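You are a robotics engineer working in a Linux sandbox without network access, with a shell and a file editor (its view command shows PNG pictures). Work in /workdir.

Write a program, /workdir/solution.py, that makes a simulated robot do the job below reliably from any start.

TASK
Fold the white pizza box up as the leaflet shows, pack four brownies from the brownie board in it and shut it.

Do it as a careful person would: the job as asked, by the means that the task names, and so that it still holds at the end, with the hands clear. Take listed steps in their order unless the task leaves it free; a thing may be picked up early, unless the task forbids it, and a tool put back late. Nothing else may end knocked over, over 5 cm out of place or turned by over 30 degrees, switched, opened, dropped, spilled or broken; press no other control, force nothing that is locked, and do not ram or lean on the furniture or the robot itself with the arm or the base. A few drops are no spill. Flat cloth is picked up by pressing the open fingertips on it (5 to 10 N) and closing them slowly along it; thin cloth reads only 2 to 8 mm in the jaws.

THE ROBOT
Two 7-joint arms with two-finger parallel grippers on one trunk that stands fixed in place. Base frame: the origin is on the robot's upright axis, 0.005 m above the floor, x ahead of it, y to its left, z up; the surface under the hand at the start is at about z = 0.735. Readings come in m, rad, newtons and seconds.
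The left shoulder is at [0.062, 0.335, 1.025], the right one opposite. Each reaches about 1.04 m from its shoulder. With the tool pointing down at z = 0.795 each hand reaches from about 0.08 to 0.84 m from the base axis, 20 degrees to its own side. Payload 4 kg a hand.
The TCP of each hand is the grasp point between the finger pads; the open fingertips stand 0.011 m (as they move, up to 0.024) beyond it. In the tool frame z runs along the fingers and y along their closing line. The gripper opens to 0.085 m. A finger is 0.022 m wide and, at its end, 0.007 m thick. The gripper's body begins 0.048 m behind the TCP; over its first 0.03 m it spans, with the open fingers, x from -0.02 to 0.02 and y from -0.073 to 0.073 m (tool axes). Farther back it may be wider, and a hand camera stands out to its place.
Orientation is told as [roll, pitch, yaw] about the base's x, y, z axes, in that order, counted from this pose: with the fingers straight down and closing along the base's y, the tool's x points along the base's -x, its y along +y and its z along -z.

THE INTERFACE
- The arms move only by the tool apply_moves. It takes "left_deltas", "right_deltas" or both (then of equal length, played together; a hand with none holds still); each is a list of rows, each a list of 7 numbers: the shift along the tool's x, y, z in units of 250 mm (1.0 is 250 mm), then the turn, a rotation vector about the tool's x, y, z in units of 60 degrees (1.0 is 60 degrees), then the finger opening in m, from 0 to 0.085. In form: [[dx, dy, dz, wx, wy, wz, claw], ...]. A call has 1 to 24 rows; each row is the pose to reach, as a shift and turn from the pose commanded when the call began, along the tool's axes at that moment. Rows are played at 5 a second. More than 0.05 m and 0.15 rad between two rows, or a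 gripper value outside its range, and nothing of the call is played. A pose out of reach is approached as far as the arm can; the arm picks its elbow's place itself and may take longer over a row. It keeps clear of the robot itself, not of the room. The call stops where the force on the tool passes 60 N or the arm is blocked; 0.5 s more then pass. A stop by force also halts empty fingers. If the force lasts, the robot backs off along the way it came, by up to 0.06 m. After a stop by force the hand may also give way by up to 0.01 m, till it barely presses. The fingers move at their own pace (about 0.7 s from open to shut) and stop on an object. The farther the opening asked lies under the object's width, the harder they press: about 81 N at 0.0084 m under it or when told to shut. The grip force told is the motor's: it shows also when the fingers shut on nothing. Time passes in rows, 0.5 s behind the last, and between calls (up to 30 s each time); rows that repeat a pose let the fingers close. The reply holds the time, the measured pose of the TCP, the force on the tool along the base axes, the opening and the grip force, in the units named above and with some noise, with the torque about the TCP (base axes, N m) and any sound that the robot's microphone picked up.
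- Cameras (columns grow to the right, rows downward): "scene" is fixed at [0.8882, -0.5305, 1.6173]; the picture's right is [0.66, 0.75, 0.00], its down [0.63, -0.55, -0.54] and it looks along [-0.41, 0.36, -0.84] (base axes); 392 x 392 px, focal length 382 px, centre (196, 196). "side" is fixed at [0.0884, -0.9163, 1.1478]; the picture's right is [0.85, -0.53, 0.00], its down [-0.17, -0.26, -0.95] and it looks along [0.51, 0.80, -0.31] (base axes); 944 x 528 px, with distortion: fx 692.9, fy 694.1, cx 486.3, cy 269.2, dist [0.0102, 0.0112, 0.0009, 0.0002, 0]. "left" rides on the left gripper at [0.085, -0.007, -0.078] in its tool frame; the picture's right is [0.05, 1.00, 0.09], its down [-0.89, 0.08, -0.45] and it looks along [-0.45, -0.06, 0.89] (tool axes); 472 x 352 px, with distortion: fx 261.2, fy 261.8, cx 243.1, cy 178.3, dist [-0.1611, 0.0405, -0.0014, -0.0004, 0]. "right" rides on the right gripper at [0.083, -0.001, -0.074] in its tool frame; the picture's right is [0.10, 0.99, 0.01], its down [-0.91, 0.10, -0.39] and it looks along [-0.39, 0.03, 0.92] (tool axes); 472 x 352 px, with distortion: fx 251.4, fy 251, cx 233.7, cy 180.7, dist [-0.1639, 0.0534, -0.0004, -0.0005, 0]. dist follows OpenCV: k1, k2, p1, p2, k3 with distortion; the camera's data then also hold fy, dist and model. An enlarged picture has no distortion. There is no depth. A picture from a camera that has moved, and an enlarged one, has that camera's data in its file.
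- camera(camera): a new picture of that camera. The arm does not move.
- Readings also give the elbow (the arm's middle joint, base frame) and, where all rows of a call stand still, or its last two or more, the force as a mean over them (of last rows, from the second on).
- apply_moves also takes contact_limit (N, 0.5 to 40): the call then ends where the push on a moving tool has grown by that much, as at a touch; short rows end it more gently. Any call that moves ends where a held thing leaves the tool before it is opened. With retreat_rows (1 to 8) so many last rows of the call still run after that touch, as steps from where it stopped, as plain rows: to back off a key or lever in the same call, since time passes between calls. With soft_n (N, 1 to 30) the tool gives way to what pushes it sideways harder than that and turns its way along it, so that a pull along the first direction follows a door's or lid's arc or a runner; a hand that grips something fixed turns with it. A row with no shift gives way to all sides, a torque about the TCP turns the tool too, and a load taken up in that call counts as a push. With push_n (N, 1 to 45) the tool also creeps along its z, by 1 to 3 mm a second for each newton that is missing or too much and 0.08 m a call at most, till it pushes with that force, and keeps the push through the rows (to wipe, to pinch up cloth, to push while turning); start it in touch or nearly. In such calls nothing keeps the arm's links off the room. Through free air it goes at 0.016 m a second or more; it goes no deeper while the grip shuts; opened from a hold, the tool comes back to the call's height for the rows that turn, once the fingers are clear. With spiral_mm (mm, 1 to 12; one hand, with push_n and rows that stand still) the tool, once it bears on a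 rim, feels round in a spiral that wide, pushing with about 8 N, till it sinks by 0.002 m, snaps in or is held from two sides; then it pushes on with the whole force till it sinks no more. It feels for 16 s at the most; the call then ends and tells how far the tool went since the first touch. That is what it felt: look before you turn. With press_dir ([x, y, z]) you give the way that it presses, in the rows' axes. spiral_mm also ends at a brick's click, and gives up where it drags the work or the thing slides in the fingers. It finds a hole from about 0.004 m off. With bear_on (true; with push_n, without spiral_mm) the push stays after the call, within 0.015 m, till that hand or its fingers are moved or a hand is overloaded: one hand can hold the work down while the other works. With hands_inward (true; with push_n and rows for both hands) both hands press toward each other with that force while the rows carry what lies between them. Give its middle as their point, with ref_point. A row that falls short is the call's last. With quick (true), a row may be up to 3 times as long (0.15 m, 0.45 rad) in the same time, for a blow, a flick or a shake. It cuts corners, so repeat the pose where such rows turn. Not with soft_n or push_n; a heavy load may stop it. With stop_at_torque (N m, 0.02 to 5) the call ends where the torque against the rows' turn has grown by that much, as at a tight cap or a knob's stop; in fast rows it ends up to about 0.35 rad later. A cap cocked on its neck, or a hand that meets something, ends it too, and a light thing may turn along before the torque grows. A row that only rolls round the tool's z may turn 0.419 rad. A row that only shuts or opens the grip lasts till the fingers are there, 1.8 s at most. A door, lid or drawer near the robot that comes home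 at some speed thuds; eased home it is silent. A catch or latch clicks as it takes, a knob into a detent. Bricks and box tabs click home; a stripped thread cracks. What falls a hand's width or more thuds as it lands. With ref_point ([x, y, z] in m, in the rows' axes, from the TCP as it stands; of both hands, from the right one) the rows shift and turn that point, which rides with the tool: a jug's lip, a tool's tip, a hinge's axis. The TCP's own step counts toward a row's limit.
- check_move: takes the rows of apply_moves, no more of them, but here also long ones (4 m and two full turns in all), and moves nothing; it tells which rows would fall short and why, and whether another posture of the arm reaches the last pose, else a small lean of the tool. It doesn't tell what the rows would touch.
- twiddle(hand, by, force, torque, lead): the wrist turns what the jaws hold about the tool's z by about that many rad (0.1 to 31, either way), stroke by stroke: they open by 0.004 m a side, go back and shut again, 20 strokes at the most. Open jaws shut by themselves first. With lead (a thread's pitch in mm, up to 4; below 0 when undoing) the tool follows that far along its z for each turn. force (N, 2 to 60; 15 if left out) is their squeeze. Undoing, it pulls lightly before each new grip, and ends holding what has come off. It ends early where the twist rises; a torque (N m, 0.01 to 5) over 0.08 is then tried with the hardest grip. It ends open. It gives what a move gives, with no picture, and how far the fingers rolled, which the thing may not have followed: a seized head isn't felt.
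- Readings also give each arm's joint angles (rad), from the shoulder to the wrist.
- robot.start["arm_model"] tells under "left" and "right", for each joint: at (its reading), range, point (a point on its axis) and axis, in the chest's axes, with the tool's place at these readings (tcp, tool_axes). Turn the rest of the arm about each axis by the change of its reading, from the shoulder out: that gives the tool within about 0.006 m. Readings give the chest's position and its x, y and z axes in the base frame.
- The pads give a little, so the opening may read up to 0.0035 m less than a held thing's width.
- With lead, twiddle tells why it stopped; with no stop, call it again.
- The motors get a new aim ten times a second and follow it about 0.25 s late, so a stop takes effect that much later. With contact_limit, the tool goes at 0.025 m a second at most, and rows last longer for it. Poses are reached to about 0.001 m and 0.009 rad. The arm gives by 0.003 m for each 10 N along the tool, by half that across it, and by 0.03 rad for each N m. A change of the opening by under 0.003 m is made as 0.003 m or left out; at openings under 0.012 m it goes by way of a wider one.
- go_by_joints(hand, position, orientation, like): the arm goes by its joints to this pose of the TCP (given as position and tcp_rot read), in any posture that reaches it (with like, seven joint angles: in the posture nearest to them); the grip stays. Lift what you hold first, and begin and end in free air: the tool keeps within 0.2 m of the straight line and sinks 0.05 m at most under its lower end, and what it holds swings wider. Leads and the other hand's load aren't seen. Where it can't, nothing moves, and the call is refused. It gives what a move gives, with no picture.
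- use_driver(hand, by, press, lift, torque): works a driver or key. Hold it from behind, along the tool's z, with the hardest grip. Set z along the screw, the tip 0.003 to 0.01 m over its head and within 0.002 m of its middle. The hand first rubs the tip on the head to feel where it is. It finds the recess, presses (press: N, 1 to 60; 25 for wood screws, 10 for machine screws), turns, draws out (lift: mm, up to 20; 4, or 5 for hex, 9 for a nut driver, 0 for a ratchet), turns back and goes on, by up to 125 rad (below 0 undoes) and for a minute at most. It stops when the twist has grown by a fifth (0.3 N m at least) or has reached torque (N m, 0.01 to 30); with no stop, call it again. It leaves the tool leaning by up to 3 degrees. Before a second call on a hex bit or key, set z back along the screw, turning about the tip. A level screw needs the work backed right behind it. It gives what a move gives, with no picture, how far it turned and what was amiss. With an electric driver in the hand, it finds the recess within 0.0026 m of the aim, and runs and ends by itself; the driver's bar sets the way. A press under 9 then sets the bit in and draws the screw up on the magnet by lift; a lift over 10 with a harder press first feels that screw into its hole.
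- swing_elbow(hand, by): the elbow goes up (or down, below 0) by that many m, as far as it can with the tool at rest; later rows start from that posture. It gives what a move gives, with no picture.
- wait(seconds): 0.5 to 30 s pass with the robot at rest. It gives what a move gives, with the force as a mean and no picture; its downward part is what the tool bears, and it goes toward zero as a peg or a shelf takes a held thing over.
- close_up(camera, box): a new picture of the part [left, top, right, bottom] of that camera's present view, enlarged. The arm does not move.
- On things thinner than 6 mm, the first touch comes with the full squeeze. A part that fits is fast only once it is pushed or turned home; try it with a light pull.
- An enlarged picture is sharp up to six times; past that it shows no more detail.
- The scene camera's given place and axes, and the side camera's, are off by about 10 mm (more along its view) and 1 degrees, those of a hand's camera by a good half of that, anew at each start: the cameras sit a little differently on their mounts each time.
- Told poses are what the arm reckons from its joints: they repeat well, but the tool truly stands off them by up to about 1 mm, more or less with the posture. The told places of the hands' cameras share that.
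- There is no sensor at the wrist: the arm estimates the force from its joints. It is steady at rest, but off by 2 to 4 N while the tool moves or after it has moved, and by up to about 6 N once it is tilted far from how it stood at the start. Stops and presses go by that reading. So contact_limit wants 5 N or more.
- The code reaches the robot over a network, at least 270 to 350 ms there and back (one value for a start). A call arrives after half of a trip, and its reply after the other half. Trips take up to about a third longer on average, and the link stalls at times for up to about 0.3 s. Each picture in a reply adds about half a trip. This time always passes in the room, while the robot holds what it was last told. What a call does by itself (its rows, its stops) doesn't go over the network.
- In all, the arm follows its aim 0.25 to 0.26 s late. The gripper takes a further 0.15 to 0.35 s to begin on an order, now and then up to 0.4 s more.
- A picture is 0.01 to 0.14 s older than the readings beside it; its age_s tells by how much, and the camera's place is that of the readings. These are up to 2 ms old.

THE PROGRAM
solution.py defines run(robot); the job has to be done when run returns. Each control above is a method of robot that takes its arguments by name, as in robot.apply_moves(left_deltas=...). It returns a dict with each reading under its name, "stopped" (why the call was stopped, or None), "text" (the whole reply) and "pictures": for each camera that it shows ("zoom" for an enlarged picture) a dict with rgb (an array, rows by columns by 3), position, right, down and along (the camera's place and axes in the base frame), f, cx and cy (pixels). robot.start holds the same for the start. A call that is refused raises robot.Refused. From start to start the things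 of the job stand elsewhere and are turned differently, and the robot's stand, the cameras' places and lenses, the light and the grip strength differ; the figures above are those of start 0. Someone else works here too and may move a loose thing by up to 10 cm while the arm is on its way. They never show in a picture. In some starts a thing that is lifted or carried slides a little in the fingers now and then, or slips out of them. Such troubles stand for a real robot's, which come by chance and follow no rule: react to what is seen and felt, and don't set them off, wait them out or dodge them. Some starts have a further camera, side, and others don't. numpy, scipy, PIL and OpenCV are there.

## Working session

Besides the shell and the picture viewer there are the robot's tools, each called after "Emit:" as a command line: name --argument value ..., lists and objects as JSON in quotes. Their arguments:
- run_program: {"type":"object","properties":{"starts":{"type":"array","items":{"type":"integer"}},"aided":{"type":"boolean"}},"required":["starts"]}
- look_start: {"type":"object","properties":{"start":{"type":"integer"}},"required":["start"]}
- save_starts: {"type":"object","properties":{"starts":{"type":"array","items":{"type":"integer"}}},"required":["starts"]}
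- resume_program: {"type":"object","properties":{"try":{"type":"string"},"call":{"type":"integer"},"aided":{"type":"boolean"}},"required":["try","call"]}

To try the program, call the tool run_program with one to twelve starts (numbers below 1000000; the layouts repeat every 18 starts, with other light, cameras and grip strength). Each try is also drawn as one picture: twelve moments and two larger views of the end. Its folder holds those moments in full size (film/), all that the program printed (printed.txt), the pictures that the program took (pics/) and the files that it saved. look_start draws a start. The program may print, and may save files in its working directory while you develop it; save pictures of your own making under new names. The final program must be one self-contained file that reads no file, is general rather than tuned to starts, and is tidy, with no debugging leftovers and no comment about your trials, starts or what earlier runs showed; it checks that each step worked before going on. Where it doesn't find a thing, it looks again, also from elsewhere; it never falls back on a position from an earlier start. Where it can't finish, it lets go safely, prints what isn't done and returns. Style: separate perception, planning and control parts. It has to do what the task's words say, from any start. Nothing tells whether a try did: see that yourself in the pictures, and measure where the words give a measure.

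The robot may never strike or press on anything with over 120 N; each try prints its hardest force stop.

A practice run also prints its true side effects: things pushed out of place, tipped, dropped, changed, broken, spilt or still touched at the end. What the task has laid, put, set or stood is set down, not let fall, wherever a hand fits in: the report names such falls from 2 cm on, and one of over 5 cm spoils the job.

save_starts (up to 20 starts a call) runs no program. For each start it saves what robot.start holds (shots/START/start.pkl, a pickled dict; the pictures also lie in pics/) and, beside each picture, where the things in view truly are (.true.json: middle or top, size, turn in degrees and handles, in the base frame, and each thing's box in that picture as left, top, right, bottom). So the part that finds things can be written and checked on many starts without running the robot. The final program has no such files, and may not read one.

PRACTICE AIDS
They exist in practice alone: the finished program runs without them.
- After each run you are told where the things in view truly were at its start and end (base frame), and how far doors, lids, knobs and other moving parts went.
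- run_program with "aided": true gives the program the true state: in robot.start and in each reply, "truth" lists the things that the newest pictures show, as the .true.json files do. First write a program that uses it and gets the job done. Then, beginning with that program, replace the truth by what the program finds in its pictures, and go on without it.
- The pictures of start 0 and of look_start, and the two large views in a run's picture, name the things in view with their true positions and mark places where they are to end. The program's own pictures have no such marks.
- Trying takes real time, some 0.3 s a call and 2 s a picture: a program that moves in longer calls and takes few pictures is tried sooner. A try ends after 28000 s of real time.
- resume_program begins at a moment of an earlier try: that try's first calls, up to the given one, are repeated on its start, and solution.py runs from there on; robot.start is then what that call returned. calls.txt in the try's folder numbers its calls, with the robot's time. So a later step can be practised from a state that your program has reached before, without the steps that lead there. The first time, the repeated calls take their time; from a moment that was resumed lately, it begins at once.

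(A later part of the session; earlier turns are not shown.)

```bash
cd /workdir; ls runs/168_start113 runs/168_start117; cat runs/168_start113/printed.txt | head -40; cat runs/168_start117/printed.txt; wc -l dev/src/*
```

```text
runs/168_start113:
calls.txt
film
film.png
pics
printed.txt
solution.py

runs/168_start117:
calls.txt
film
film.png
pics
printed.txt
solution.py
Trying again: a finger meets something beside the brownie.
Trying again: a finger meets something beside the brownie.
Trying again: a finger meets something beside the brownie.
Trying again: a finger meets something beside the brownie.
Trying again: a finger meets something beside the brownie.
Trying again: a finger meets something beside the brownie.
Trying again: a finger meets something beside the brownie.
Trying again: a finger meets something beside the brownie.
Trying again: a finger meets something beside the brownie.
Trying again: a finger meets something beside the brownie.
Trying again: a finger meets something beside the brownie.
Trying again: a finger meets something beside the brownie.
Trying again: a finger meets something beside the brownie.
Trying again: a finger meets something beside the brownie.
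Trying again: a finger meets something beside the brownie.
Trying again: a finger meets something beside the brownie.
Trying again: a finger meets something beside the brownie.
Trying again: a finger meets something beside the brownie.
Trying again: a finger meets something beside the brownie.
Trying again: a finger meets something beside the brownie.
Trying again: a finger meets something beside the brownie.
Stopped: not all four brownies are in the box. Not done: packing the brownies, shutting the box.
Trying again: the front's creases aren't broken.
Trying again: the front's creases aren't broken.
Trying again: the front's creases aren't broken.
Trying again: the front's creases aren't broken.
Stopped: the front's creases aren't broken. Not done: locking the front wall, raising the lid, folding the lid's flaps, packing the brownies, shutting the box.
  180 dev/src/0_geometry.py
  326 dev/src/1_perception.py
  203 dev/src/1b_things.py
  129 dev/src/2a_planning.py
  320 dev/src/2b_folds.py
  159 dev/src/2c_places.py
  134 dev/src/3_control.py
  428 dev/src/4_job.py
 1879 total
```

```bash
cd /workdir; cat dev/src/4_job.py
```

```text
# -------------------------------------------------------------------------- the job

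HOLDING_FORCE = 36.0
STATION_PLAY = 25.0
SEARCH_AREA = ((250, -300), (800, 500))

# How far the jaws close into a brownie, at first and at most. A long stroke into it would
# dent it, so they go in by the shortest step that they make when asked for a nudge.
FIRST_SQUEEZE, MOST_SQUEEZE = 3.2, 11.0
NUDGE, JAW_STEP = 2.15, 2.75


class Job:
    def __init__(self, robot):
        self.arms = Arms(robot)
        self.box = self.table = self.station = None
        self.views = []
        self.marks = dict(FLAT_PARTS)
        self.headroom = {"left": 110, "right": 110}
        self.survey_shifts = itertools.cycle([(0, 0, 0), (-30, -90, 30), (30, 60, 30)])
        self.brownie_sizes = []
        self.squeeze = FIRST_SQUEEZE

    # Looking

    def survey(self):
        """Finds the blank, corrects the cameras' mounts by it and maps the table."""
        arms, views, shift = self.arms, [], next(self.survey_shifts)
        for hand in HANDS:
            arms.mounts[hand][:] = 0
            arms.unwind(hand, survey_poses(hand, shift)[1])
        for left, right in zip(*(survey_poses(hand, shift) for hand in HANDS)):
            arms.travel(left=left, right=right)
            views += [arms.look(hand) for hand in HANDS]
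        rough, _ = search_shape(views, FLAT_BLANK, *SEARCH_AREA, 740, range(-180, 180, 3))
        self.box, agreement = fit_shape(views, FLAT_BLANK, rough, (20, 12, 6, 3), 10, True)
        if agreement < 0.4:
            raise Failure("the flat box isn't found")
        for hand in HANDS:
            for height, swing, lean in ((170, 80, 0), (260, 0, 25), (170, -80, 0)):
                arms.travel(**{hand: hover_pose(hand, self.box.at((0, 40, 0)), height, swing, lean),
                               OTHER[hand]: rest_pose(OTHER[hand])})
                views.append(arms.look(hand))
        self.box, agreement = fit_shape(views, FLAT_BLANK, self.box, (12, 6, 3), 10, True)
        if agreement < 0.75:
            raise Failure("the pictures of the flat box don't agree")
        self.feel_table()
        table = Table(views, self.box)
        table.board = find_board(views[2:6], table)
        self.table = table
        self.locate()

    def feel_table(self):
        pose = self.box.hand(0, 0, CARD, -60 - self.box.yaw)
        self.approach(left=pose, right=rest_pose("right"))
        self.arms.press("left", pose, 14)
        self.box = self.box.sub(0, 0, self.box.local(self.arms.pose("left").tips)[2] - CARD + PAD_GIVE)

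    def locate(self):
        """Finds the box anew by the edges that are still where the blank has them, or by its rim."""
        shape = edges(*self.marks.values())
        most_turn, middle = (180, 70) if "lid" in self.marks else (42, 45)
        for height in (230, 280, 250, 230):
            self.approach(**lookout_poses(self.box.at((0, middle, 0)), height))
            self.views = [self.arms.look(hand) for hand in HANDS]
            place, agreement = fit_shape(self.views, shape, self.box, (12, 6, 3))
            if agreement > 0.55:
                self.box = place
                return
            x, y, z = self.box.origin
            rough, _ = search_shape(self.views, shape, (x - 150, y - 150), (x + 150, y + 150), z,
                                    self.box.yaw + np.arange(-most_turn, most_turn + 1, 3))
            place, agreement = fit_shape(self.views, shape, rough, (12, 6, 3))
            if agreement > 0.4:
                self.box = place
        raise Failure("the box isn't found again")

    def box_in_place(self):
        views = [self.arms.look(hand) for hand in HANDS]
        return share_seen(views, edges(*self.marks.values()), self.box, 4) > 0.3

    # Common moves

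    def clear(self, *hands):
        for hand in hands:
            self.arms.rise(hand, self.box.origin[2] + self.headroom[hand])

    def approach(self, **goals):
        """Brings hands over these poses, high enough to pass over the box."""
        self.clear(*goals)
        heights = {hand: self.box.local(goal.tips)[2] for hand, goal in goals.items()}
        self.arms.travel(**{hand: goal.shifted(UP * max(self.headroom[hand] - heights[hand], 0))
                            for hand, goal in goals.items()})

    def get_ready(self, work):
        holding = pressing_pose(self.box, *best_stance(self.table, self.box, work))
        self.approach(**{work.hand: work.parts[0](self.box)[0].poses[0], OTHER[work.hand]: holding})
        return holding

    def begin(self, work):
        """One hand holds the box down, the other is ready over its first pose."""
        holding = self.get_ready(work)
        if not self.box_in_place():
            self.locate()
            holding = self.get_ready(work)
        self.arms.press(OTHER[work.hand], holding, HOLDING_FORCE)

    def do(self, work, pinches=()):
        """Does a work and looks at the box. The parts numbered in `pinches` have to end with card in the fingers."""
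        self.begin(work)
        for number, part in enumerate(work.parts):
            self.arms.play(work.hand, part(self.box))
            if number in pinches:
                self.expect_width(work.hand, CARD)
        self.clear(work.hand)
        self.locate()

    def pinches(self, hand, width):
        return -1.7 < self.arms.pose(hand).opening - width < 2.5

    def expect_width(self, hand, width):
        if not self.pinches(hand, width):
            raise Failure("the card isn't between the fingers as it should be")

    def slide_to_station(self):
        """Slides the box to where the next folds need it, unless it is there."""
        if self.station is None or apart(self.box, self.station.place) < STATION_PLAY:
            return
        goal, outline, grips = self.station
        grip, places = sliding_way(self.table, grips, outline, self.box, goal)
        hand = grip.hand
        self.approach(**{hand: grip.pose(self.box, 26), OTHER[hand]: rest_pose(OTHER[hand])})
        self.arms.move(**{hand: [grip.pose(self.box, 26)]})
        self.arms.move(**{hand: [grip.pose(self.box)] * 4})
        self.expect_width(hand, grip.thickness)
        self.arms.move(20, **{hand: [grip.pose(place, lift=1) for place in places] + [grip.pose(goal)]})
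        self.arms.move(**{hand: [grip.pose(goal, 26)] * 4})
        self.box = goal
        self.locate()
        if apart(self.box, goal) > STATION_PLAY:
            raise Failure("the box hasn't come along")

    def let_go(self):
        """Opens the fingers a little and lifts both hands off the work, the one that holds it down last."""
        for hand in sorted(HANDS, key=lambda hand: self.arms.force(hand)[2]):
            pose = self.arms.pose(hand)
            self.arms.move(**{hand: [pose.opened(min(pose.opening + 14, 85) if pose.opening > 1 else 0)] * 3})
            if self.box is not None:
                self.clear(hand)

    def attempt(self, step, *details, tries=5):
        """Does a step, and does it again from a fresh look if it fails."""
        for number in range(tries):
            try:
                if number:
                    self.let_go()
                if number and self.table is not None:
                    self.locate()
                self.slide_to_station()
                return step(*details)
            except Failure as failure:
                if number == tries - 1:
                    raise
                print("Trying again: %s." % failure)

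    # The leaflet's steps

    def find_things(self):
        self.attempt(self.survey)

    def raise_side(self, sides):
        """Raises the handiest of these side walls, and leaves only that one in the list."""
        side, work = best_side(self.table, self.box, sides)
        sides[:] = [side]
        self.marks.pop(side, None)
        self.do(work)
        if side_angle(self.views, self.box, side) < 65:
            raise Failure("a side wall doesn't stand")
        return side

    def raise_sides(self):
        first = self.attempt(self.raise_side, list(BOTH))
        works = [side_work(-first, near_hand(-first), 90), ears_work(-1), ears_work(1), FRONT_WORK]
        goal = best_place(self.table, works, BLANK_OUTLINE, range(-115, -70, 10))
        self.station = Station(goal, BLANK_OUTLINE, side_grips(first))
        self.attempt(self.raise_side, [-first])

    def fold_ears_of(self, side):
        self.do(ears_work(side))
        if min(ear_contrast(self.views, self.box, side, end) for end in BOTH) < 0.18:
            raise Failure("an ear isn't folded in")

    def fold_ears(self):
        for side in BOTH:
            self.attempt(self.fold_ears_of, side)

    def see_front(self):
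        self.approach(right=front_frame(self.box).hand(85, 0, 110, -90))
        return front_angles(self.views + [self.arms.look("right")], self.box)

    def lift_front(self):
        self.do(FRONT_WORK._replace(parts=[front_lift_strokes]))
        wall, bend = self.see_front()
        if on_inner_wall(wall, bend, INNER_WALL)[1] < 28 or bend < wall - 20:
            raise Failure("the front's creases aren't broken")

    def roll_front(self):
        rolling = partial(front_roll_strokes, start=self.see_front())
        self.begin(FRONT_WORK._replace(parts=[rolling]))
        self.arms.play("right", rolling(self.box))

    def pinch_front(self):
        self.begin(FRONT_WORK._replace(parts=[front_pinch_strokes]))
        self.arms.play("right", front_pinch_strokes(self.box))

    def seat_tabs(self):
        """From the front held between the fingers, works its tabs over their slots and presses them home."""
        for _ in range(3):
            hand = self.arms.pose("right")
            if 3 * CARD + 0.9 < hand.opening < 8 * CARD:
                self.arms.play("right", front_rock_strokes(self.box, self.box.local(hand.tips)[2]))
        self.expect_width("right", 3 * CARD)
        self.arms.play("right", front_seat_strokes(self.box))
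        for level in (-8, -13):
            if self.arms.heard.count("click") < 2:
                self.arms.move(4, right=[along_front(self.box, level)] * 2)
        self.arms.play("right", front_release_strokes(self.box))

    def front_stands(self):
        return share_seen(self.views, FRONT_RIM, self.box, 5) > 0.75

    def lock_front(self):
        if self.front_stands():
            self.pinch_front()
        else:
            self.arms.heard = ""
            self.roll_front()
        self.seat_tabs()
        self.clear("right")
        self.locate()
        if "click" not in self.arms.heard:
            raise Failure("the tabs haven't clicked in")

    def fold_front(self):
        del self.marks["front"]
        self.attempt(self.lift_front)
        self.attempt(self.lock_front)
        self.marks.update(TRAY_PARTS)

    def see_lid(self):
        return lid_angles(self.views, self.box)

    def lift_lid(self):
        self.do(lid_work() if self.marks.pop("lid", None) else lid_work(self.see_lid()), [0])
        if self.see_lid().slope < 64:
            raise Failure("the lid doesn't stand")

    def raise_lid(self):
        works = [lid_work(), wing_work(-1), wing_work(1), FLAP_WORK, PACKING_WORK, SHUTTING_WORK]
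        goal = best_place(self.table, works, TRAY_OUTLINE, range(-40, 25, 10))
        self.station = Station(goal, TRAY_OUTLINE, TRAY_GRIPS)
        self.headroom["left"] = 225
        self.attempt(self.lift_lid)

    def fold_wing(self, side):
        creased = self.see_lid().wings[side] > 48
        self.do(wing_work(side, creased), [] if creased else [0])
        if self.see_lid().wings[side] < 83:
            raise Failure("a wing of the lid isn't square to it")

    def fold_flap(self):
        self.do(FLAP_WORK, [0])
        if self.see_lid().flap < 28:
            raise Failure("the lid's flap isn't creased")

    def fold_lid_flaps(self):
        for side in BOTH:
            self.attempt(self.fold_wing, side)
        self.attempt(self.fold_flap)

    # The brownies

    def look_down_on(self, spot):
        self.approach(right=overhead_pose(spot), left=rest_pose("left"))
        return self.arms.look("right")

    def see_tray(self):
        self.locate()
        self.slide_to_station()
        return TrayView(self.look_down_on(self.box.origin), self.box)

    def seek_brownies(self, wanted):
        """The brownies outside the box: those on the board and, if it is short of them, those round about."""
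        found = []
        for spot in search_spots(self.table.board.place.origin, self.box.origin):
            if len(found) < wanted:
                found += [brownie for brownie in loose_brownies(self.look_down_on(spot), self.table, self.box)
                          if all(apart(brownie.place, other.place, 0) > 35 for other in found)]
        self.brownie_sizes += [brownie.size for brownie in found]
        return found

    def close_in(self, brownie):
        """Hovers right over a brownie and gives its place as seen from there."""
        place = brownie.place
        for _ in range(3):
            aim, hover = place, brownie_pose(place, RIM, 85)
            self.approach(right=hover)
            self.arms.move(20, right=[hover])
            view = self.arms.look("right")
            seen = fit_block([view], aim.origin, BROWNIE_HEIGHT, BROWNIE_SIZES, 14)
            place = Frame(seen.place.origin, aim.yaw + wrap(seen.place.yaw - aim.yaw, 90))
            if covers_place(view, place) and apart(place, aim, 25) < 10:
                return place
        raise Failure("the brownie isn't where it was")

    def take(self, place, size):
        """Closes the fingers on a soft brownie, no farther than it needs; gives their opening."""
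        def astride(opening):
            return brownie_pose(place, 0, opening)

        self.arms.move(right=[brownie_pose(place, RIM, size + 15)] * 3)
        if self.arms.move(12, touch=8, right=[astride(size + 15)]):
            raise Failure("a finger meets something beside the brownie")
        self.arms.move(right=[astride(size + 4)])
        opening = size + 0.4 - (self.squeeze + 0.4) % JAW_STEP
        for _ in range(8):
            self.arms.move(right=[astride(opening)])
            self.arms.wait(0.5)
            width = self.arms.pose("right").opening
            if size - width > self.squeeze - JAW_STEP / 2:
                return width
            opening = width - NUDGE - (0.3 if width - opening > 1.5 else 0)
        raise Failure("the fingers don't close on the brownie")

    def grip_harder(self, by):
        self.squeeze = min(self.squeeze + by, MOST_SQUEEZE)

    def lift(self, place, opening):
        """Lifts a brownie a little and watches it; one that creeps out of the fingers is set down again."""
        before = self.arms.look("right")
        self.arms.move(5, right=[brownie_pose(place, LIFT, opening)] * 20)
        slip = slip_between(before, self.arms.look("right"), place)
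        if slip > 2.5:
            self.grip_harder(0.5 + 0.8 * slip / LIFT)
            self.arms.move(5, right=[brownie_pose(place, 0, opening)])
            raise Failure("the brownie slips in the fingers")

    def expect_held(self):
        if self.arms.grip_force("right", 1) < 0.9 and self.arms.grip_force("right", 5) < 0.3:
            self.grip_harder(0.6)
            raise Failure("the brownie has left the fingers")

    def pack_one(self, brownie, berth, others):
        place = self.close_in(brownie)
        size = np.median(self.brownie_sizes) + 2.2
        raised = grip_raise(self.table, Block(place, size))
        place, box = place.sub(0, 0, raised), self.box.sub(0, 0, raised)
        obstacles = [(tray_block(box), RIM), (self.table.board, BOARD_HEIGHT + raised)]
        obstacles += [(other, BROWNIE_HEIGHT + raised) for other in others if apart(other.place, brownie.place, 0) > 10]
        opening = self.take(place, size)
        self.lift(place, opening)
        self.arms.move(25, right=carrying_way(self.arms.commanded["right"], box, berth, obstacles))
        self.expect_held()
        self.arms.play("right", laying_strokes(self.box, berth, opening))
        self.arms.move(right=[self.arms.commanded["right"].opened(size + 6)] * 3)
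        self.clear("right")

    def pack(self):
        empty = tray = self.attempt(self.see_tray)
        for _ in range(22):
            free = [berth for berth in BERTHS if not tray.holds(berth, empty)]
            if not free:
                return
            packed = [Block(self.box.sub(*berth, CARD), np.mean(BROWNIE_SIZES))
                      for berth in BERTHS if berth not in free]
            astray = [brownie for brownie in tray.brownies(empty)
                      if all(beyond_block(other, brownie.place.origin) > 12 for other in packed)]
            try:
                loose = self.seek_brownies(len(free))
                choice, others = astray if astray and len(loose) < len(free) else loose, packed + astray + loose
                if not choice:
                    raise Failure("no brownie is found")
                self.pack_one(best_grasp(self.table, self.box, choice, others), free[0], others)
            except Failure as failure:
                print("Trying again: %s." % failure)
                self.let_go()
            tray = self.attempt(self.see_tray)
        raise Failure("not all four brownies are in the box")

    # The lid

    def is_shut(self):
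        """An open lid hides the back rim from in front, and one that is ajar the front rim from behind."""
        if share_seen([self.look_down_on(self.box.origin)], BACK_RIM, self.box, 5) < 0.6:
            return False
        self.arms.travel(left=self.box.hand(0, 70, 150, 90, 85, 15, 90), right=rest_pose("right"))
        return share_seen([self.arms.look("left")], FRONT_RIM, self.box, 5) > 0.6

    def lay_lid(self):
        turns = shutting_turns(self.box)
        self.approach(**{hand: stroke.poses[0] for hand, stroke in turns[:2]})
        for hand, stroke in turns:
            self.arms.play(hand, [stroke])
        self.locate()
        if not self.is_shut():
            raise Failure("the lid isn't shut")

    def shut(self):
        self.attempt(self.lay_lid, tries=2)
        self.approach(**{hand: rest_pose(hand) for hand in HANDS})


def run(robot):
    job = Job(robot)
    steps = [("finding the box and the brownies", job.find_things), ("raising the side walls", job.raise_sides),
             ("folding the ears in", job.fold_ears), ("locking the front wall", job.fold_front),
             ("raising the lid", job.raise_lid), ("folding the lid's flaps", job.fold_lid_flaps),
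             ("packing the brownies", job.pack), ("shutting the box", job.shut)]
    try:
        while steps:
            steps[0][1]()
            del steps[0]
        print("The box is folded, packed and shut.")
    except (Failure, robot.Refused) as failure:
        print("Stopped: %s. Not done: %s." % (failure, ", ".join(name for name, _ in steps)))
        with contextlib.suppress(Failure, robot.Refused):
            job.let_go()
```

```bash
cd /workdir; cat dev/src/2b_folds.py
```

```text
# The folds. A flap's frame lies on its crease, with x pointing outward along the flat flap.

def pressing_pose(box, x, y, camera, lean, toward):
    """Shut fingers, their lowest corner on the box's floor."""
    corner = 11 * abs(cosd(camera - toward)) + 7 * abs(sind(camera - toward))
    return box.hand(x, y, CARD + corner * sind(lean), camera, 0, lean, toward)


def side_strokes(box, side, camera):
    """A pad lifts the side wall by its edge, gets under that and folds it far over, so that it springs back upright."""
    flap = box.sub(side * SIDE_X, 0, yaw=outward(side))
    beyond, bite, radius = SIDE + 8, SIDE - 22, 0.7 * SIDE

    def pad(x, z):
        return flap.hand(x, 0, z + 0.7, camera - outward(side), 60, 6, 0, pad=0)

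    over = [pad(radius * cosd(a) + 1.5 * sind(a), 1.5 + radius * sind(a) - 1.5 * cosd(a))
            for a in np.linspace(90, 155, 5)]
    return [Stroke([pad(beyond, 70), pad(beyond, 8)]),
            Stroke([pad(beyond, -3), pad(bite, -3), pad(bite, -3)], 5),
            Stroke([pad(bite, 10), pad(bite - 4, 22)], 2),
            Stroke([pad(beyond, 22), pad(beyond, -1), pad(beyond, -1)], 10),
            Stroke([pad(bite + 4, -1), pad(bite, 8), pad(bite - 4, 21)], 4),
            Stroke(over, 9, dwell=6),
            Stroke(over[-2::-1] + [pad(0.5 * SIDE, radius + 5), pad(0.5 * SIDE, 80)], 15)]


def ear_strokes(box, side, end):
    """Shut fingers fold an ear far in, from where it springs back square, or to lean on the front wall."""
    slope, far = 77, 170 if end > 0 else 140

    def behind(angle, up=16):
        thick = 1.5 + 11 * abs(sind(angle)) + 7 * abs(cosd(angle))
        along, inward = 36 * cosd(angle) + thick * sind(angle), 36 * sind(angle) - thick * cosd(angle)
        return box.hand(side * (SIDE_X + up * cosd(slope) - inward * sind(slope)), end * (EAR_Y + along),
                        1.5 + up * sind(slope) + inward * cosd(slope) / 2, 90, 0, 12, outward(side))

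    return [Stroke([behind(-20, 70), behind(-20)]),
            Stroke([behind(a) for a in np.linspace(0, 90, 7)], 10),
            Stroke([behind(a) for a in np.linspace(90, far, 7)] + [behind(far)] * 3, 10),
            Stroke([behind(a) for a in np.linspace(far, 90, 4)] + [behind(90, 80)], 15)]


def upright_strokes(box, side):
    """Pushes a side wall back upright after its ears were folded."""
    flap = box.sub(side * SIDE_X, 0, yaw=outward(side))

    def tips(x, z):
        return flap.hand(x, 0, z, 90 - outward(side))

    return [Stroke([tips(30, 85), tips(30, 30)]), Stroke([tips(7, 30), tips(7, 30), tips(25, 30)], 8),
            Stroke([tips(30, 90)])]


def behind_edge(wall, bend, overlap):
    """Where an upright finger ends that touches the inner wall from behind."""
    (edge_x, edge_z), (x, z) = (on_inner_wall(wall, bend, INNER_WALL - short) for short in (0, overlap))
    return (x, z) if x > edge_x else (edge_x, edge_z - overlap)


def front_lift_strokes(box):
    """A pad lifts the front's free edge and breaks its creases, that of the inner wall the more."""
    flap, length = front_frame(box), WALL + INNER_WALL

    def pad(x, z, lean=7):
        return flap.hand(x, 0, z + 0.7, -90, 50, lean, 0, pad=0)

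    def on_edge(wall, bend, bite, lean):
        x, z = behind_edge(wall, bend, 3.5)
        return pad(x - bite, z, lean)

    way = [(3, 4, 10, 7), (6, 11, 10, 7), (9, 22, 9, 7), (13, 36, 7, 2), (19, 52, 5, -4), (28, 70, 3, -10),
           (34, 82, 3, -12)]
    return [Stroke([pad(length + 8, 90), pad(length + 8, 8)]),
            Stroke([pad(length + 8, -3), pad(length - 10, -3), pad(length - 10, -3)], 5),
            Stroke([pad(length - 11, 15), pad(length - 10, 5), pad(length + 3, 4), pad(length + 3, -1),
                    pad(length - 10, -1)], 4),
            Stroke([on_edge(*stage) for stage in way], 8),
            Stroke([pad(35, 75, -5), pad(80, 75, 0), pad(80, 110, 0)], 20)]


def front_roll_strokes(box, start=(12, 36)):
    """Stands the front up from these angles; then one pad backs it and the other rolls its inner wall over the ears."""
    def inner_pad(x, z, opening=0, lean=0):
        return front_frame(box).hand(x, 0, z, -90, opening, lean, 0, pad=180)

    def shut_behind(wall, bend, gap, overlap):
        x, z = behind_edge(wall, bend, overlap)
        return inner_pad(x + 7 + gap, z)

    def astride(inner, outer):
        span = np.subtract(outer, inner)
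        return inner_pad(*inner, np.linalg.norm(span), -heading(span))

    if start[1] < 75:
        ready = shut_behind(*start, 16, 12)
        way = [shut_behind(start[0] + share * (79 - start[0]), bend, -2, overlap)
               for share, bend, overlap in ((0.25, 65, 11), (0.45, 74, 11), (0.7, 83, 9), (1, 89, 7.5))]
        strokes = [Stroke([ready.shifted(55 * UP)] * 4 + [ready], 20),
                   Stroke([shut_behind(*start, -4, 12)] + way, 7),
                   Stroke([inner_pad(-25, 53, opening) for opening in [*range(4, 49, 4), 48]])]
    else:
        # A front that has been rolled and has sprung back already hangs over the ears.
        x, z = WALL * cosd(start[0]) + 13, WALL * sind(start[0])
        ready = astride((x - 38, z + 19), (x, z))
        strokes = [Stroke([ready.shifted(55 * UP)] * 4 + [ready], 15)]
    strokes += [Stroke([astride((-25, 52), (21, 38))], 7),
                Stroke([astride((-25, 52), (11, 38))] * 3 + [astride((-34, 51), (2, 37))], 4)]
    if start[0] > 35:
        # A front that has stood before may have jammed on ears that it dragged inward; easing off frees them.
        strokes += [Stroke([astride((-32, 61), (1, 37))] + [astride((-29, 67), (1, 37))] * 2, 4),
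                    Stroke([astride((-32, 60), (2, 37)), astride((-34, 51), (2, 37))], 4)]
    strokes.append(Stroke([astride((-34, 42), (3, 35))], 4))
    # An open fingertip curls if it is dragged, so it keeps to one spot of the card till that is steep.
    for angle, radius in ((15, 27.5), (30, 28), (45, 29), (56, 30), (63, 33), (63, 37)):
        x, z = -6.5 - radius * cosd(angle) - 1.5 * sind(angle), 42 - radius * sind(angle)
        strokes.append(Stroke([astride((x, z), (4, min(z, 33)))] * 2, 5))
    # Leaning outward lifts the tabs over the floor.
    return strokes + [Stroke([inner_pad(2 - opening, 8, opening, lean)] * 3, 5)
                      for opening, lean in ((25, 0), (22, 1), (18, 3), (14, 5), (10, 7), (6, 0))]


def front_pinch_strokes(box):
    """Takes the standing front between the fingers again."""
    def astride(z, opening):
        return front_frame(box).hand(-3, 0, z, -90, opening)

    return [Stroke([astride(80, 50), astride(8, 50)], 15), Stroke([astride(8, 6)] * 3)]


def front_rock_strokes(box, height):
    """Pulls a little and rocks the squeezing fingers, which walks tabs on that stick on the floor."""
    return [Stroke([front_frame(box).hand(-3, 0, height + 4, -90, 4, lean, 0)] * 2, 5) for lean in (0, 6, 12, 0)]


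def along_front(box, z, lean=62, x=-1.5, opening=14):
    """The inner pad on the inner wall, and the hand lying over along the front."""
    return front_frame(box).hand(x, -lean / 3, z, -90, opening, lean, 90, pad=180)


def front_seat_strokes(box):
    """The fingers keep the tabs over their slots, while the palm presses on the top of the front."""
    return [Stroke([along_front(box, 9, 0, -3)] * 3 + [along_front(box, 17, 31, -3), along_front(box, 25, 62, -3)]),
            Stroke([along_front(box, 21, 62, -3)] + [along_front(box, 21, 62, -5, 4)] * 4, 4),
            Stroke([along_front(box, 0, 62, -5, 4)] * 2, 4),
            Stroke([along_front(box, -3)] * 4, 4)]


def front_release_strokes(box):
    return [Stroke([along_front(box, 25)] * 2 + [along_front(box, 25, 62, -14, 22)] * 3, 10),
            Stroke([along_front(box, 75, 0, -14, 22)], 20)]


def lid_lift_strokes(box, lid=Lid(0, 0, 0, {})):
    """A pad lifts the lid by its edge from how it lies till it stands, and the fingers take hold of it."""
    flap, length = box.sub(0, END_Y, yaw=90), LID + FLAP
    bite = length - 7 - np.clip(0.8 * (lid.flap - 10), 0, 38)

    def pad(x, z, lean=7):
        return flap.hand(x, 0, z + 0.8, -90, 44, lean, 0, pad=0)

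    def on_lid(wall, slope, along=bite):
        wall = max(wall, lid.wall)
        return WALL * cosd(wall) + along * cosd(slope), WALL * sind(wall) + along * sind(slope) - 1

    x, z = on_lid(0, lid.slope)
    beyond, below = on_lid(0, lid.slope, length)[0] + 8 + lid.slope / 4, max(z - 9, -3)
    way = [(2, 5), (4, 12), (5, 22), (4, 35), (2, 50), (2, 62), (3, 75), (6, 90, bite - 3)]
    standing = lid_frame(box, max(8, lid.wall), 90)
    return [Stroke([pad(beyond, below + 93), pad(beyond, below + 11)]),
            Stroke([pad(beyond, below), pad(x, below), pad(x, below)], 5),
            *(Stroke([pad(*on_lid(*stage))], 10 + stage[1] / 10) for stage in way if stage[1] > lid.slope),
            Stroke([pad(*on_lid(8, 90, 132), 4), pad(*on_lid(8, 89, 125), 0)], 20),
            Stroke([standing.hand(0, 1.5 - gap / 2, 125, 0, gap) for gap in (30, 20, 10)]
                   + [standing.hand(0, 0, 125, 0, 1)] * 4)]


def back_wall_strokes(box):
    """Pulls the held lid forward till the back wall stands, and lets both spring back."""
    def holding(wall, slope, opening=1, up=125):
        return lid_frame(box, wall, slope).hand(0, 0, up, 0, opening)

    return [Stroke([holding(25, 90), holding(45, 90), holding(60, 93)], 10),
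            Stroke([holding(75, 97), holding(92, 100)], 10),
            Stroke([holding(70, 88), holding(50, 80)] + [holding(50, 80, 40)] * 4, 20),
            Stroke([holding(45, 70, 40), holding(45, 70, 40, 200)], 20)]


LID_AT_REST = (38.5, 72)


def wing_pinch(box, side, angle, opening, up=105):
    wing = lid_frame(box, *LID_AT_REST).sub(side * WING_X, 0, yaw=-side * angle)
    return wing.hand(side * 28, 0, up, 0, opening, 15, outward(side))


def wing_grasp_strokes(box, side):
    return [Stroke([box.hand(side * 112, 160, 215, 0, 50)] + [wing_pinch(box, side, 0, 50, up) for up in (138, 105)]),
            Stroke([wing_pinch(box, side, 0, 1)] * 2)]


def wing_turn_strokes(box, side):
    """Turns the held wing in as far as the fingers fit, and lets it go."""
    def turning(start, end, count):
        return [wing_pinch(box, side, angle, 1) for angle in np.linspace(start, end, count)]

    return [Stroke(turning(0, 60, 9)), Stroke(turning(60, 125, 9)),
            Stroke(turning(125, 60, 5) + [wing_pinch(box, side, 60, 25)] * 2 + [wing_pinch(box, side, 60, 25, 200)])]


def across_wing(box, side, out, front, up=116, back=1.5, opening=None, lean=25, away=0):
    """One pad behind the lid near a wing's crease, the other by `out` and `front` from it, on the wing."""
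    span = np.array([out / cosd(lean), front])
    width = np.linalg.norm(span)
    axes = turn("y", side * lean) @ turn("z", side * np.degrees(np.arctan2(*span)))
    pivot = lid_frame(box, LID_AT_REST[0] + 8, 90).sub(side * (WING_X - 20 + away), back, up, axes=axes)
    return pivot.hand(side * 11, -width / 2, 0, 0, width if opening is None else opening)


def wing_flatten_strokes(box, side):
    """Squeezes a wing flat against the lid, from where it springs back square."""
    def across(*place, **more):
        return across_wing(box, side, *place, **more)

    def folding(start, end, count):
        return [across(20 + 26 * cosd(a) + 1.5 * sind(a), 1.5 + 26 * sind(a) - 1.5 * cosd(a))
                for a in np.linspace(start, end, count)]

    return [Stroke([across(50, 35, up, 58, lean=0, away=55) for up in (170, 116)]
                   + [across(50, 35, 116, 58), across(50, 35), across(46, 24), across(46, 24)]),
            Stroke(folding(55, 100, 7)), Stroke(folding(100, 140, 6)),
            Stroke([across(0, 14), across(0, 8), across(0, 7, opening=3)])]


def wing_release_strokes(box, side):
    return [Stroke([across_wing(box, side, 0, 7, opening=50), across_wing(box, side, 15, 60, back=45),
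                    across_wing(box, side, 15, 60, 190, 60, lean=0, away=10)])]


def flap_pinch(box, share, angle, opening, up=12):
    """On the lid's flap, with the lid laid back by a share of the way that keeps the hand upright."""
    wall, slope = np.array(LID_AT_REST) * (1 - share) + np.array([28, 50]) * share
    return lid_frame(box, wall, slope).sub(-40, 0, LID, axes=turn("x", angle)).hand(0, 0, up, 0, opening)


def flap_grasp_strokes(box):
    return [Stroke([flap_pinch(box, 0, 0, 50, 60), flap_pinch(box, 0, 0, 50)]), Stroke([flap_pinch(box, 0, 0, 1)] * 2)]


def flap_turn_strokes(box):
    """Creases the flap only so far that its spring later holds the lid shut."""
    return [Stroke([flap_pinch(box, t, 100 * t, 1) for t in np.linspace(0, 1, 11)]),
            Stroke([flap_pinch(box, t, 50 + 50 * t, 1) for t in np.linspace(1, 0, 6)]),
            Stroke([flap_pinch(box, 0, 50, 30)] * 2 + [flap_pinch(box, 0, 50, 30, 60)])]


BERTHS = [(-35, 37), (35, 37), (-35, -23), (35, -23)]
GRIP_HEIGHT, LIFT = 4.0, 10.0


def brownie_pose(place, height, opening):
    """The fingers astride a brownie's place, closing along its x."""
    return place.hand(0, 2, GRIP_HEIGHT + height, 90, opening, 8, -90)


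def carrying_way(start, box, berth, obstacles):
    """To above the berth, just high enough over the table and the obstacles, given as blocks with their heights."""
    def lifted(pose):
        tops = [block.place.origin[2] + height - max(beyond_block(block, pose.tips) - 50, 0)
                for block, height in obstacles]
        return pose.shifted(UP * (max(box.origin[2], *tops) + LIFT + GRIP_HEIGHT - pose.tips[2]))

    goal = brownie_pose(box.sub(*berth), LIFT, start.opening)
    return [lifted(pose) for pose in [start] + divided(start, free_way("right", start, goal), 15)]


def laying_strokes(box, berth, opening):
    place = box.sub(*berth, CARD)
    return [Stroke([brownie_pose(place, height, opening) for height in (RIM, 12)], 20),
            Stroke([brownie_pose(place, 0.5, opening)], 5)]


def shutting_turns(box):
    """Strokes of both hands in turn: the left backs the back wall and leads the lid, the right tucks its flap in."""
    ajar = 156

    def front(y, z, lean):
        return box.hand(0, y - 7 * cosd(lean), z - 7 * sind(lean), 0, 0, lean, -90)

    def back(y, z, lean):
        return box.hand(0, y + 7 * cosd(lean), z - 7 * sind(lean), 0, 0, lean, 90)

    def astride_hinge(slope, away=0):
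        return box.hand(0, 79 + away, 35 + away / 2, 0, 65, 189 - slope, 90, pad=90)

    def on_lid(opening, lean):
        return box.hand(0, 24.5, 70.5, 0, opening, lean, 90, pad=-90)

    def on_flap(slope, bend, gap=1.5):
        angle = slope + bend
        return front(END_Y + 1.5 + LID * cosd(slope) + 24 * cosd(angle) + gap * sind(angle),
                     WALL + 1.5 + LID * sind(slope) + 24 * sind(angle) - gap * cosd(angle), 27)

    return [("left", Stroke([back(250, 220, 0), back(230, 44, 3)])),
            ("right", Stroke([front(-100, 90, 45), front(-100, 32, 50), front(-79, 32, 50)])),
            # The wall comes up before the lid comes over, or the wings would catch on the ears.
            ("left", Stroke([back(171, 44, 14), back(132, 46, 22), back(110, 48, 28), back(90, 56, 30),
                             back(70, 59, 30)], 8)),
            ("left", Stroke([back(63, 54.5, 22), on_lid(0, 20)], 6)),
            ("left", Stroke([on_lid(opening, 20) for opening in range(5, 86, 5)] + [on_lid(85, 20)] * 2
                            + [on_lid(opening, 33) for opening in (85, 80, 75, 70)] + [astride_hinge(ajar)] * 3)),
            ("right", Stroke([front(-125, 36, 50), front(-125, 115, 30), on_flap(ajar, 48, 20)], 20)),
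            ("right", Stroke([on_flap(ajar, bend) for bend in (48, 62, 76, 90, 104, 117)], 4)),
            ("right", Stroke([on_flap(162, 117), on_flap(167, 115)], 4)),
            ("left", Stroke([astride_hinge(174)], 3)),
            ("right", Stroke([front(-75, 58, 30), front(-75, 85, 30), front(-42, 85, 30)], 15)),
            ("right", Stroke([front(-42, 45, 30)], 5)),
            ("left", Stroke([astride_hinge(174, 25)], 15)),
            ("right", Stroke([front(-42, 110, 30), front(-100, 130, 45)]))]
```

```bash
cd /workdir; cat dev/src/2c_places.py dev/src/3_control.py
```

```text
# Where the box has to lie for the folds, and how the other hand holds it down.

Work = namedtuple("Work", "hand parts stances")
Station = namedtuple("Station", "place outline grips")


def stances(spots, headings, lean=25):
    return [(x, y, toward + roll, lean, toward)
            for (x, y), toward, roll in itertools.product(spots, headings, (0, 180))]


def side_stances(side):
    return stances([(-side * 40, 0)], outward(-side) + np.array([0, -30, 30, -60, 60]))


def near_hand(side):
    return "right" if side > 0 else "left"


def side_work(side, hand, camera):
    return Work(hand, [partial(side_strokes, side=side, camera=camera)], side_stances(side))


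def ears_work(side):
    parts = [partial(ear_strokes, side=side, end=end) for end in BOTH] + [partial(upright_strokes, side=side)]
    return Work(near_hand(side), parts, side_stances(side))


def lid_work(*lid):
    return Work("left", [lambda box: lid_lift_strokes(box, *lid), back_wall_strokes], TRAY_STANCES)


def wing_work(side, creased=False):
    parts = (wing_grasp_strokes, wing_turn_strokes, wing_flatten_strokes, wing_release_strokes)
    return Work("left", [partial(part, side=side) for part in parts[2 * creased:]], TRAY_STANCES)


TRAY_STANCES = (stances([(0, -25)], (-90, -120, -60), 20) + stances([(25, 0)], (0, -30), 20)
                + stances([(28, -10)], [-38], 27))
FRONT_WORK = Work("right", [front_lift_strokes, front_roll_strokes],
                  stances([(0, 45), (-20, 38)], (135, 155)))
FLAP_WORK = Work("left", [flap_grasp_strokes, flap_turn_strokes], TRAY_STANCES)
SHUTTING_WORK = Work("right", [lambda box: [stroke for hand, stroke in shutting_turns(box) if hand == "right"]], [])
PACKING_WORK = Work("right", [partial(laying_strokes, berth=berth, opening=40) for berth in BERTHS], [])


def margin(table, hand, poses, shifts=np.zeros(3)):
    """What is left of reach, of room round the hand and of table under low fingers, for each shift."""
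    middles, radii = (np.concatenate(part) for part in zip(*(pose.spheres() for pose in poses)))
    middles = middles + np.asarray(shifts)[..., None, :]
    aloft = 10 * np.maximum(middles[..., 2] - table.chart.height - 15, 0)
    room = np.minimum(table.clearance(middles) - radii + 10, 2 * table.from_edge(middles) + aloft)
    return np.minimum(reach_margin(hand, poses, shifts), room.min(axis=-1))


def work_margins(table, box, work, shifts=np.zeros(3)):
    """Margins of the working hand, and of the holding hand in each of its stances."""
    poses = poses_of([stroke for part in work.parts for stroke in part(box)])[::2]
    holding = [pressing_pose(box, *stance) for stance in work.stances]
    gaps = arm_gaps(work.hand, poses, holding)
    return margin(table, work.hand, poses, shifts), np.array(
        [np.minimum(margin(table, OTHER[work.hand], [pose], shifts), gap) for pose, gap in zip(holding, gaps)])


def work_margin(table, box, work, shifts=np.zeros(3)):
    working, holding = work_margins(table, box, work, shifts)
    return np.minimum(working, holding.max(axis=0)) if work.stances else working


def best_stance(table, box, work):
    return work.stances[np.minimum(work_margins(table, box, work)[1], 35).argmax()]


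def best_side(table, box, sides):
    """The side wall to raise next, and the work that does it with the most room."""
    options = [(side, side_work(side, hand, camera)) for side in sides
               for hand in (near_hand(side), near_hand(-side)) for camera in (90, -90)]
    return max(options, key=lambda option: min(work_margin(table, box, option[1]), 35))


def best_place(table, works, outline, yaws):
    """The place for the box that leaves these works the most room."""
    middle = np.array([480, 160, table.chart.height])
    shifts = np.array([(x, y, 0) for x in range(-90, 140, 10) for y in range(-140, 150, 10)])
    floor = np.array([(x * SIDE_X, y * END_Y, 0) for x in BOTH for y in BOTH])
    best = (np.inf, None)
    for yaw in yaws:
        box = Frame(middle, yaw)
        card, corners = (box.at(points) + shifts[:, None] for points in (outline, floor))
        margins = [work_margin(table, box, work, shifts) for work in works]
        margins += [2 * table.clearance(card).min(axis=1) - 20, table.from_edge(card).min(axis=1) + 50,
                    2 * table.from_edge(corners).min(axis=1) + 10]
        strain = np.exp(-np.clip(margins, -300, 100) / 12).sum(axis=0)
        if strain.min() < best[0]:
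            best = (strain.min(), Frame(middle + shifts[strain.argmin()], yaw))
    return best[1]


def sliding_way(table, grips, outline, start, goal):
    """The grip and the places by which the box is slid to open ground, turned there and slid to the goal."""
    pivot = (outline.min(axis=0) + outline.max(axis=0)) / 2
    first, last = start.at(pivot), goal.at(pivot)
    yaws = start.yaw + wrap(goal.yaw - start.yaw) * np.clip(np.arange(-4, 13) / 8, 0, 1)
    best = (np.inf, None)
    for x, y in itertools.product(range(-120, 121, 30), range(-60, 181, 30)):
        via = (first + last) / 2 + (x, y, 0)
        middles = np.vstack([np.linspace(first, via, 5), [via] * 7, np.linspace(via, last, 5)])
        places = [Frame(middle, yaw).sub(*-pivot) for middle, yaw in zip(middles, yaws)]
        card = np.array([place.at(outline) for place in places])
        room = np.concatenate([table.clearance(card).min(axis=1), table.from_edge(card).min(axis=1) + 25])
        cost = np.exp(-room / 10).sum() + np.linalg.norm(np.diff(middles, axis=0), axis=1).sum() / 500
        for grip in grips:
            strain = cost + 10 * np.exp(-margin(table, grip.hand, [grip.pose(place) for place in places]) / 15)
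            if strain < best[0]:
                best = (strain, (grip, places))
    return best[1]


class WallGrip(namedtuple("WallGrip", "hand x y z camera thickness")):
    """A hold on a standing wall, by which the box is slid."""

    def pose(self, box, play=-2, lift=0):
        return box.hand(self.x, self.y, self.z + lift, self.camera, self.thickness + play)


def side_grips(side):
    return [WallGrip(hand, side * SIDE_X, 0, 18, camera, CARD) for hand in HANDS for camera in (90, -90)]


TRAY_GRIPS = [WallGrip("right", 0, 3.5 - END_Y, 31, camera, 3 * CARD) for camera in (180, 0)]


def fingers_round(brownie):
    """Middles of the open fingers, astride a brownie along its x."""
    return brownie.place.at([(x * (brownie.size / 2 + 12), y, 0) for x in BOTH for y in (-10, 0, 10)])


def grip_raise(table, brownie):
    """A brownie that lies at the board's foot is taken so much higher up that the fingers clear the board."""
    level = table.chart.height + BOARD_HEIGHT
    return level - brownie.place.origin[2] if beyond_block(table.board, fingers_round(brownie)).min() < 9 else 0.0


def best_grasp(table, box, brownies, others):
    """The brownie to take next, its place turned so that the fingers have most room on its x."""
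    def merit(brownie):
        place, fingers = brownie.place, fingers_round(brownie)
        rooms = [beyond_block(other, fingers).min() for other in others if apart(other.place, place, 0) > 10]
        rooms += [20, np.abs(beyond_block(tray_block(box), fingers)).min(),
                  margin(table, "right", [brownie_pose(place, height, 70) for height in (45, 70)])]
        turned = abs(wrap(place.yaw - box.yaw))
        if over_tray(box, place.origin):
            return min(rooms) - 10 * max(turned - 50, 0)
        return min(rooms) - grip_raise(table, brownie) / 2 - turned / 30 - 8 * over_tray(box, place.at((0, 50, 0)))

    ways = [Block(place.sub(0, 0, yaw=by), size) for place, size in brownies for by in range(0, 360, 90)]
    return max(ways, key=merit)

# -------------------------------------------------------------------------- control

ELBOW_UP = [0, 0.5, 0, 1.6, 0, 1, 0]
MOST_GIVE = 32.0    # an arm that is held farther off its aim counts as blocked


class Arms:
    """Moves the hands through poses in the base frame, and takes pictures."""

    def __init__(self, robot):
        self.robot, self.reply = robot, robot.start
        self.commanded = {hand: self.pose(hand) for hand in HANDS}
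        self.wanted = dict(self.commanded)
        self.mounts = {hand: np.zeros(6) for hand in HANDS}
        self.heard = ""

    def pose(self, hand):
        axes = Rotation.from_euler("xyz", self.reply[hand + "_tcp_rot"]).as_matrix() @ TOOL_DOWN
        opening = float(np.clip(self.reply[hand + "_width"] * 1000, 0, 85))
        return Pose(np.array(self.reply[hand + "_position"]) * 1000, axes, opening)

    def force(self, hand):
        return np.array(self.reply[hand + "_ft_force"])

    def grip_force(self, hand, readings):
        """The mean of several readings, since a light grip is hardly above their noise."""
        forces = [self.reply[hand + "_grip_force"]]
        while len(forces) < readings:
            self.wait(0.5)
            forces.append(self.reply[hand + "_grip_force"])
        return np.mean(forces)

    def look(self, camera):
        picture = self.robot.camera(camera=camera)["pictures"][camera]
        return View(camera, picture, self.mounts[camera], {hand: self.pose(hand) for hand in HANDS})

    def wait(self, seconds):
        self.reply = self.robot.wait(seconds=seconds)

    def rows(self, hand, poses):
        start = self.commanded[hand]
        return [[*((pose.tcp - start.tcp) @ start.axes / 250),
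                 *(Rotation.from_matrix(start.axes.T @ pose.axes).as_rotvec() / np.radians(60)),
                 float(pose.opening) / 1000] for pose in poses]

    def move(self, step=40, touch=None, **ways):
        """Leads the hands through their poses, `step` at most in a row.

        With `touch`, ends at a push of that many newtons and tells whether there was one.
        """
        paths = {hand: divided(self.commanded[hand], way, step) for hand, way in ways.items()}
        options = {"contact_limit": touch} if touch else {}
        for _ in range(max(map(len, paths.values())) + 8):
            for hand in HANDS:
                if hand not in paths and self.wanted[hand] is not self.commanded[hand]:
                    paths[hand] = [self.wanted[hand]]
            paths = {hand: divided(self.commanded[hand], path, 45) for hand, path in paths.items()}
            count = max(map(len, paths.values()))
            paths = {hand: path + path[-1:] * (count - len(path)) for hand, path in paths.items()}
            played = self.send({hand: path[:24] for hand, path in paths.items()}, options)
            if self.reply["stopped"] and "left the tool" not in self.reply["text"]:
                self.wanted.update({hand: self.commanded[hand] for hand in (ways if touch else HANDS)})
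                if touch:
                    return True
                raise Failure("an arm was stopped: %s" % self.reply["stopped"])
            if played >= count:
                return False
            paths = {hand: path[played:] for hand, path in paths.items()}
        raise Failure("an arm keeps stopping")

    def send(self, paths, options):
        """Plays one call, keeps track of the commanded poses and tells how many rows are behind."""
        self.reply = self.robot.apply_moves(
            **{hand + "_deltas": self.rows(hand, path) for hand, path in paths.items()}, **options)
        self.heard += self.reply.get("heard") or ""
        stop = re.search(r"stopped in row (\d+)", self.reply["text"])
        shortfalls = re.findall(r"(left|right) hand out of reach.*?row (\d+)", self.reply["text"])
        played = min([len(path) for path in paths.values()] + [int(row) for _, row in shortfalls])
        for hand, path in paths.items():
            self.commanded[hand] = self.wanted[hand] = path[played - 1]
        if stop or self.reply["stopped"]:
            self.commanded = {hand: self.pose(hand).opened(self.wanted[hand].opening) for hand in HANDS}
            return (int(stop.group(1)) if stop else played) - 1
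        for hand, _ in shortfalls:
            aim = self.wanted[hand]
            self.commanded[hand] = self.wanted[hand] = self.pose(hand).opened(aim.opening)
            if len(divided(self.commanded[hand], [aim], 15, 0.2)) > 1:
                raise Failure("the %s hand can't reach its place" % hand)
        return played + bool(shortfalls)

    def play(self, hand, strokes):
        for stroke in strokes:
            self.move(stroke.step, **{hand: stroke.poses})
            if stroke.dwell:
                self.wait(stroke.dwell)

    def travel(self, **goals):
        """Through free air, the wrists turning the way round that their joints allow."""
        self.move(**{hand: free_way(hand, self.commanded[hand], goal) for hand, goal in goals.items()})

    def rise(self, hand, level):
        """Eases any push, then goes straight up till the fingertips are at this level."""
        pose = self.commanded[hand]._replace(tcp=self.pose(hand).tcp)
        if pose.tips[2] < level - 3:
            self.move(25, **{hand: [pose, pose, pose.shifted(UP * (level - pose.tips[2]))]})

    def press(self, hand, pose, force):
        """Pushes straight down on what lies under the fingertips in this pose."""
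        self.move(**{hand: [pose.shifted(6 * UP)]})
        unloaded = self.force(hand)
        missing, give = 0.6 * force * UP, np.zeros(3)
        for _ in range(4):
            give += arm_give(hand, pose) @ missing
            give *= min(1, MOST_GIVE / np.linalg.norm(give))
            self.move(5, **{hand: [pose.shifted(-give)]})
            missing = force * UP - (self.force(hand) - unloaded)
            if np.linalg.norm(missing) < 3.5:
                break
        if missing[2] > 0.6 * force:
            raise Failure("the %s hand finds nothing to press on" % hand)

    def unwind(self, hand, goal):
        """Goes to a pose in free air with the elbow up and the wrist in the middle of its range."""
        try:
            self.reply = self.robot.go_by_joints(
                hand=hand, position=list(goal.tcp / 1000), like=ELBOW_UP,
                orientation=list(Rotation.from_matrix(goal.axes @ TOOL_DOWN).as_euler("xyz")))
        except self.robot.Refused:
            self.travel(**{hand: goal})
            return
        reached = self.pose(hand) if self.reply["stopped"] else goal
        self.commanded[hand] = self.wanted[hand] = reached.opened(self.wanted[hand].opening)
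```

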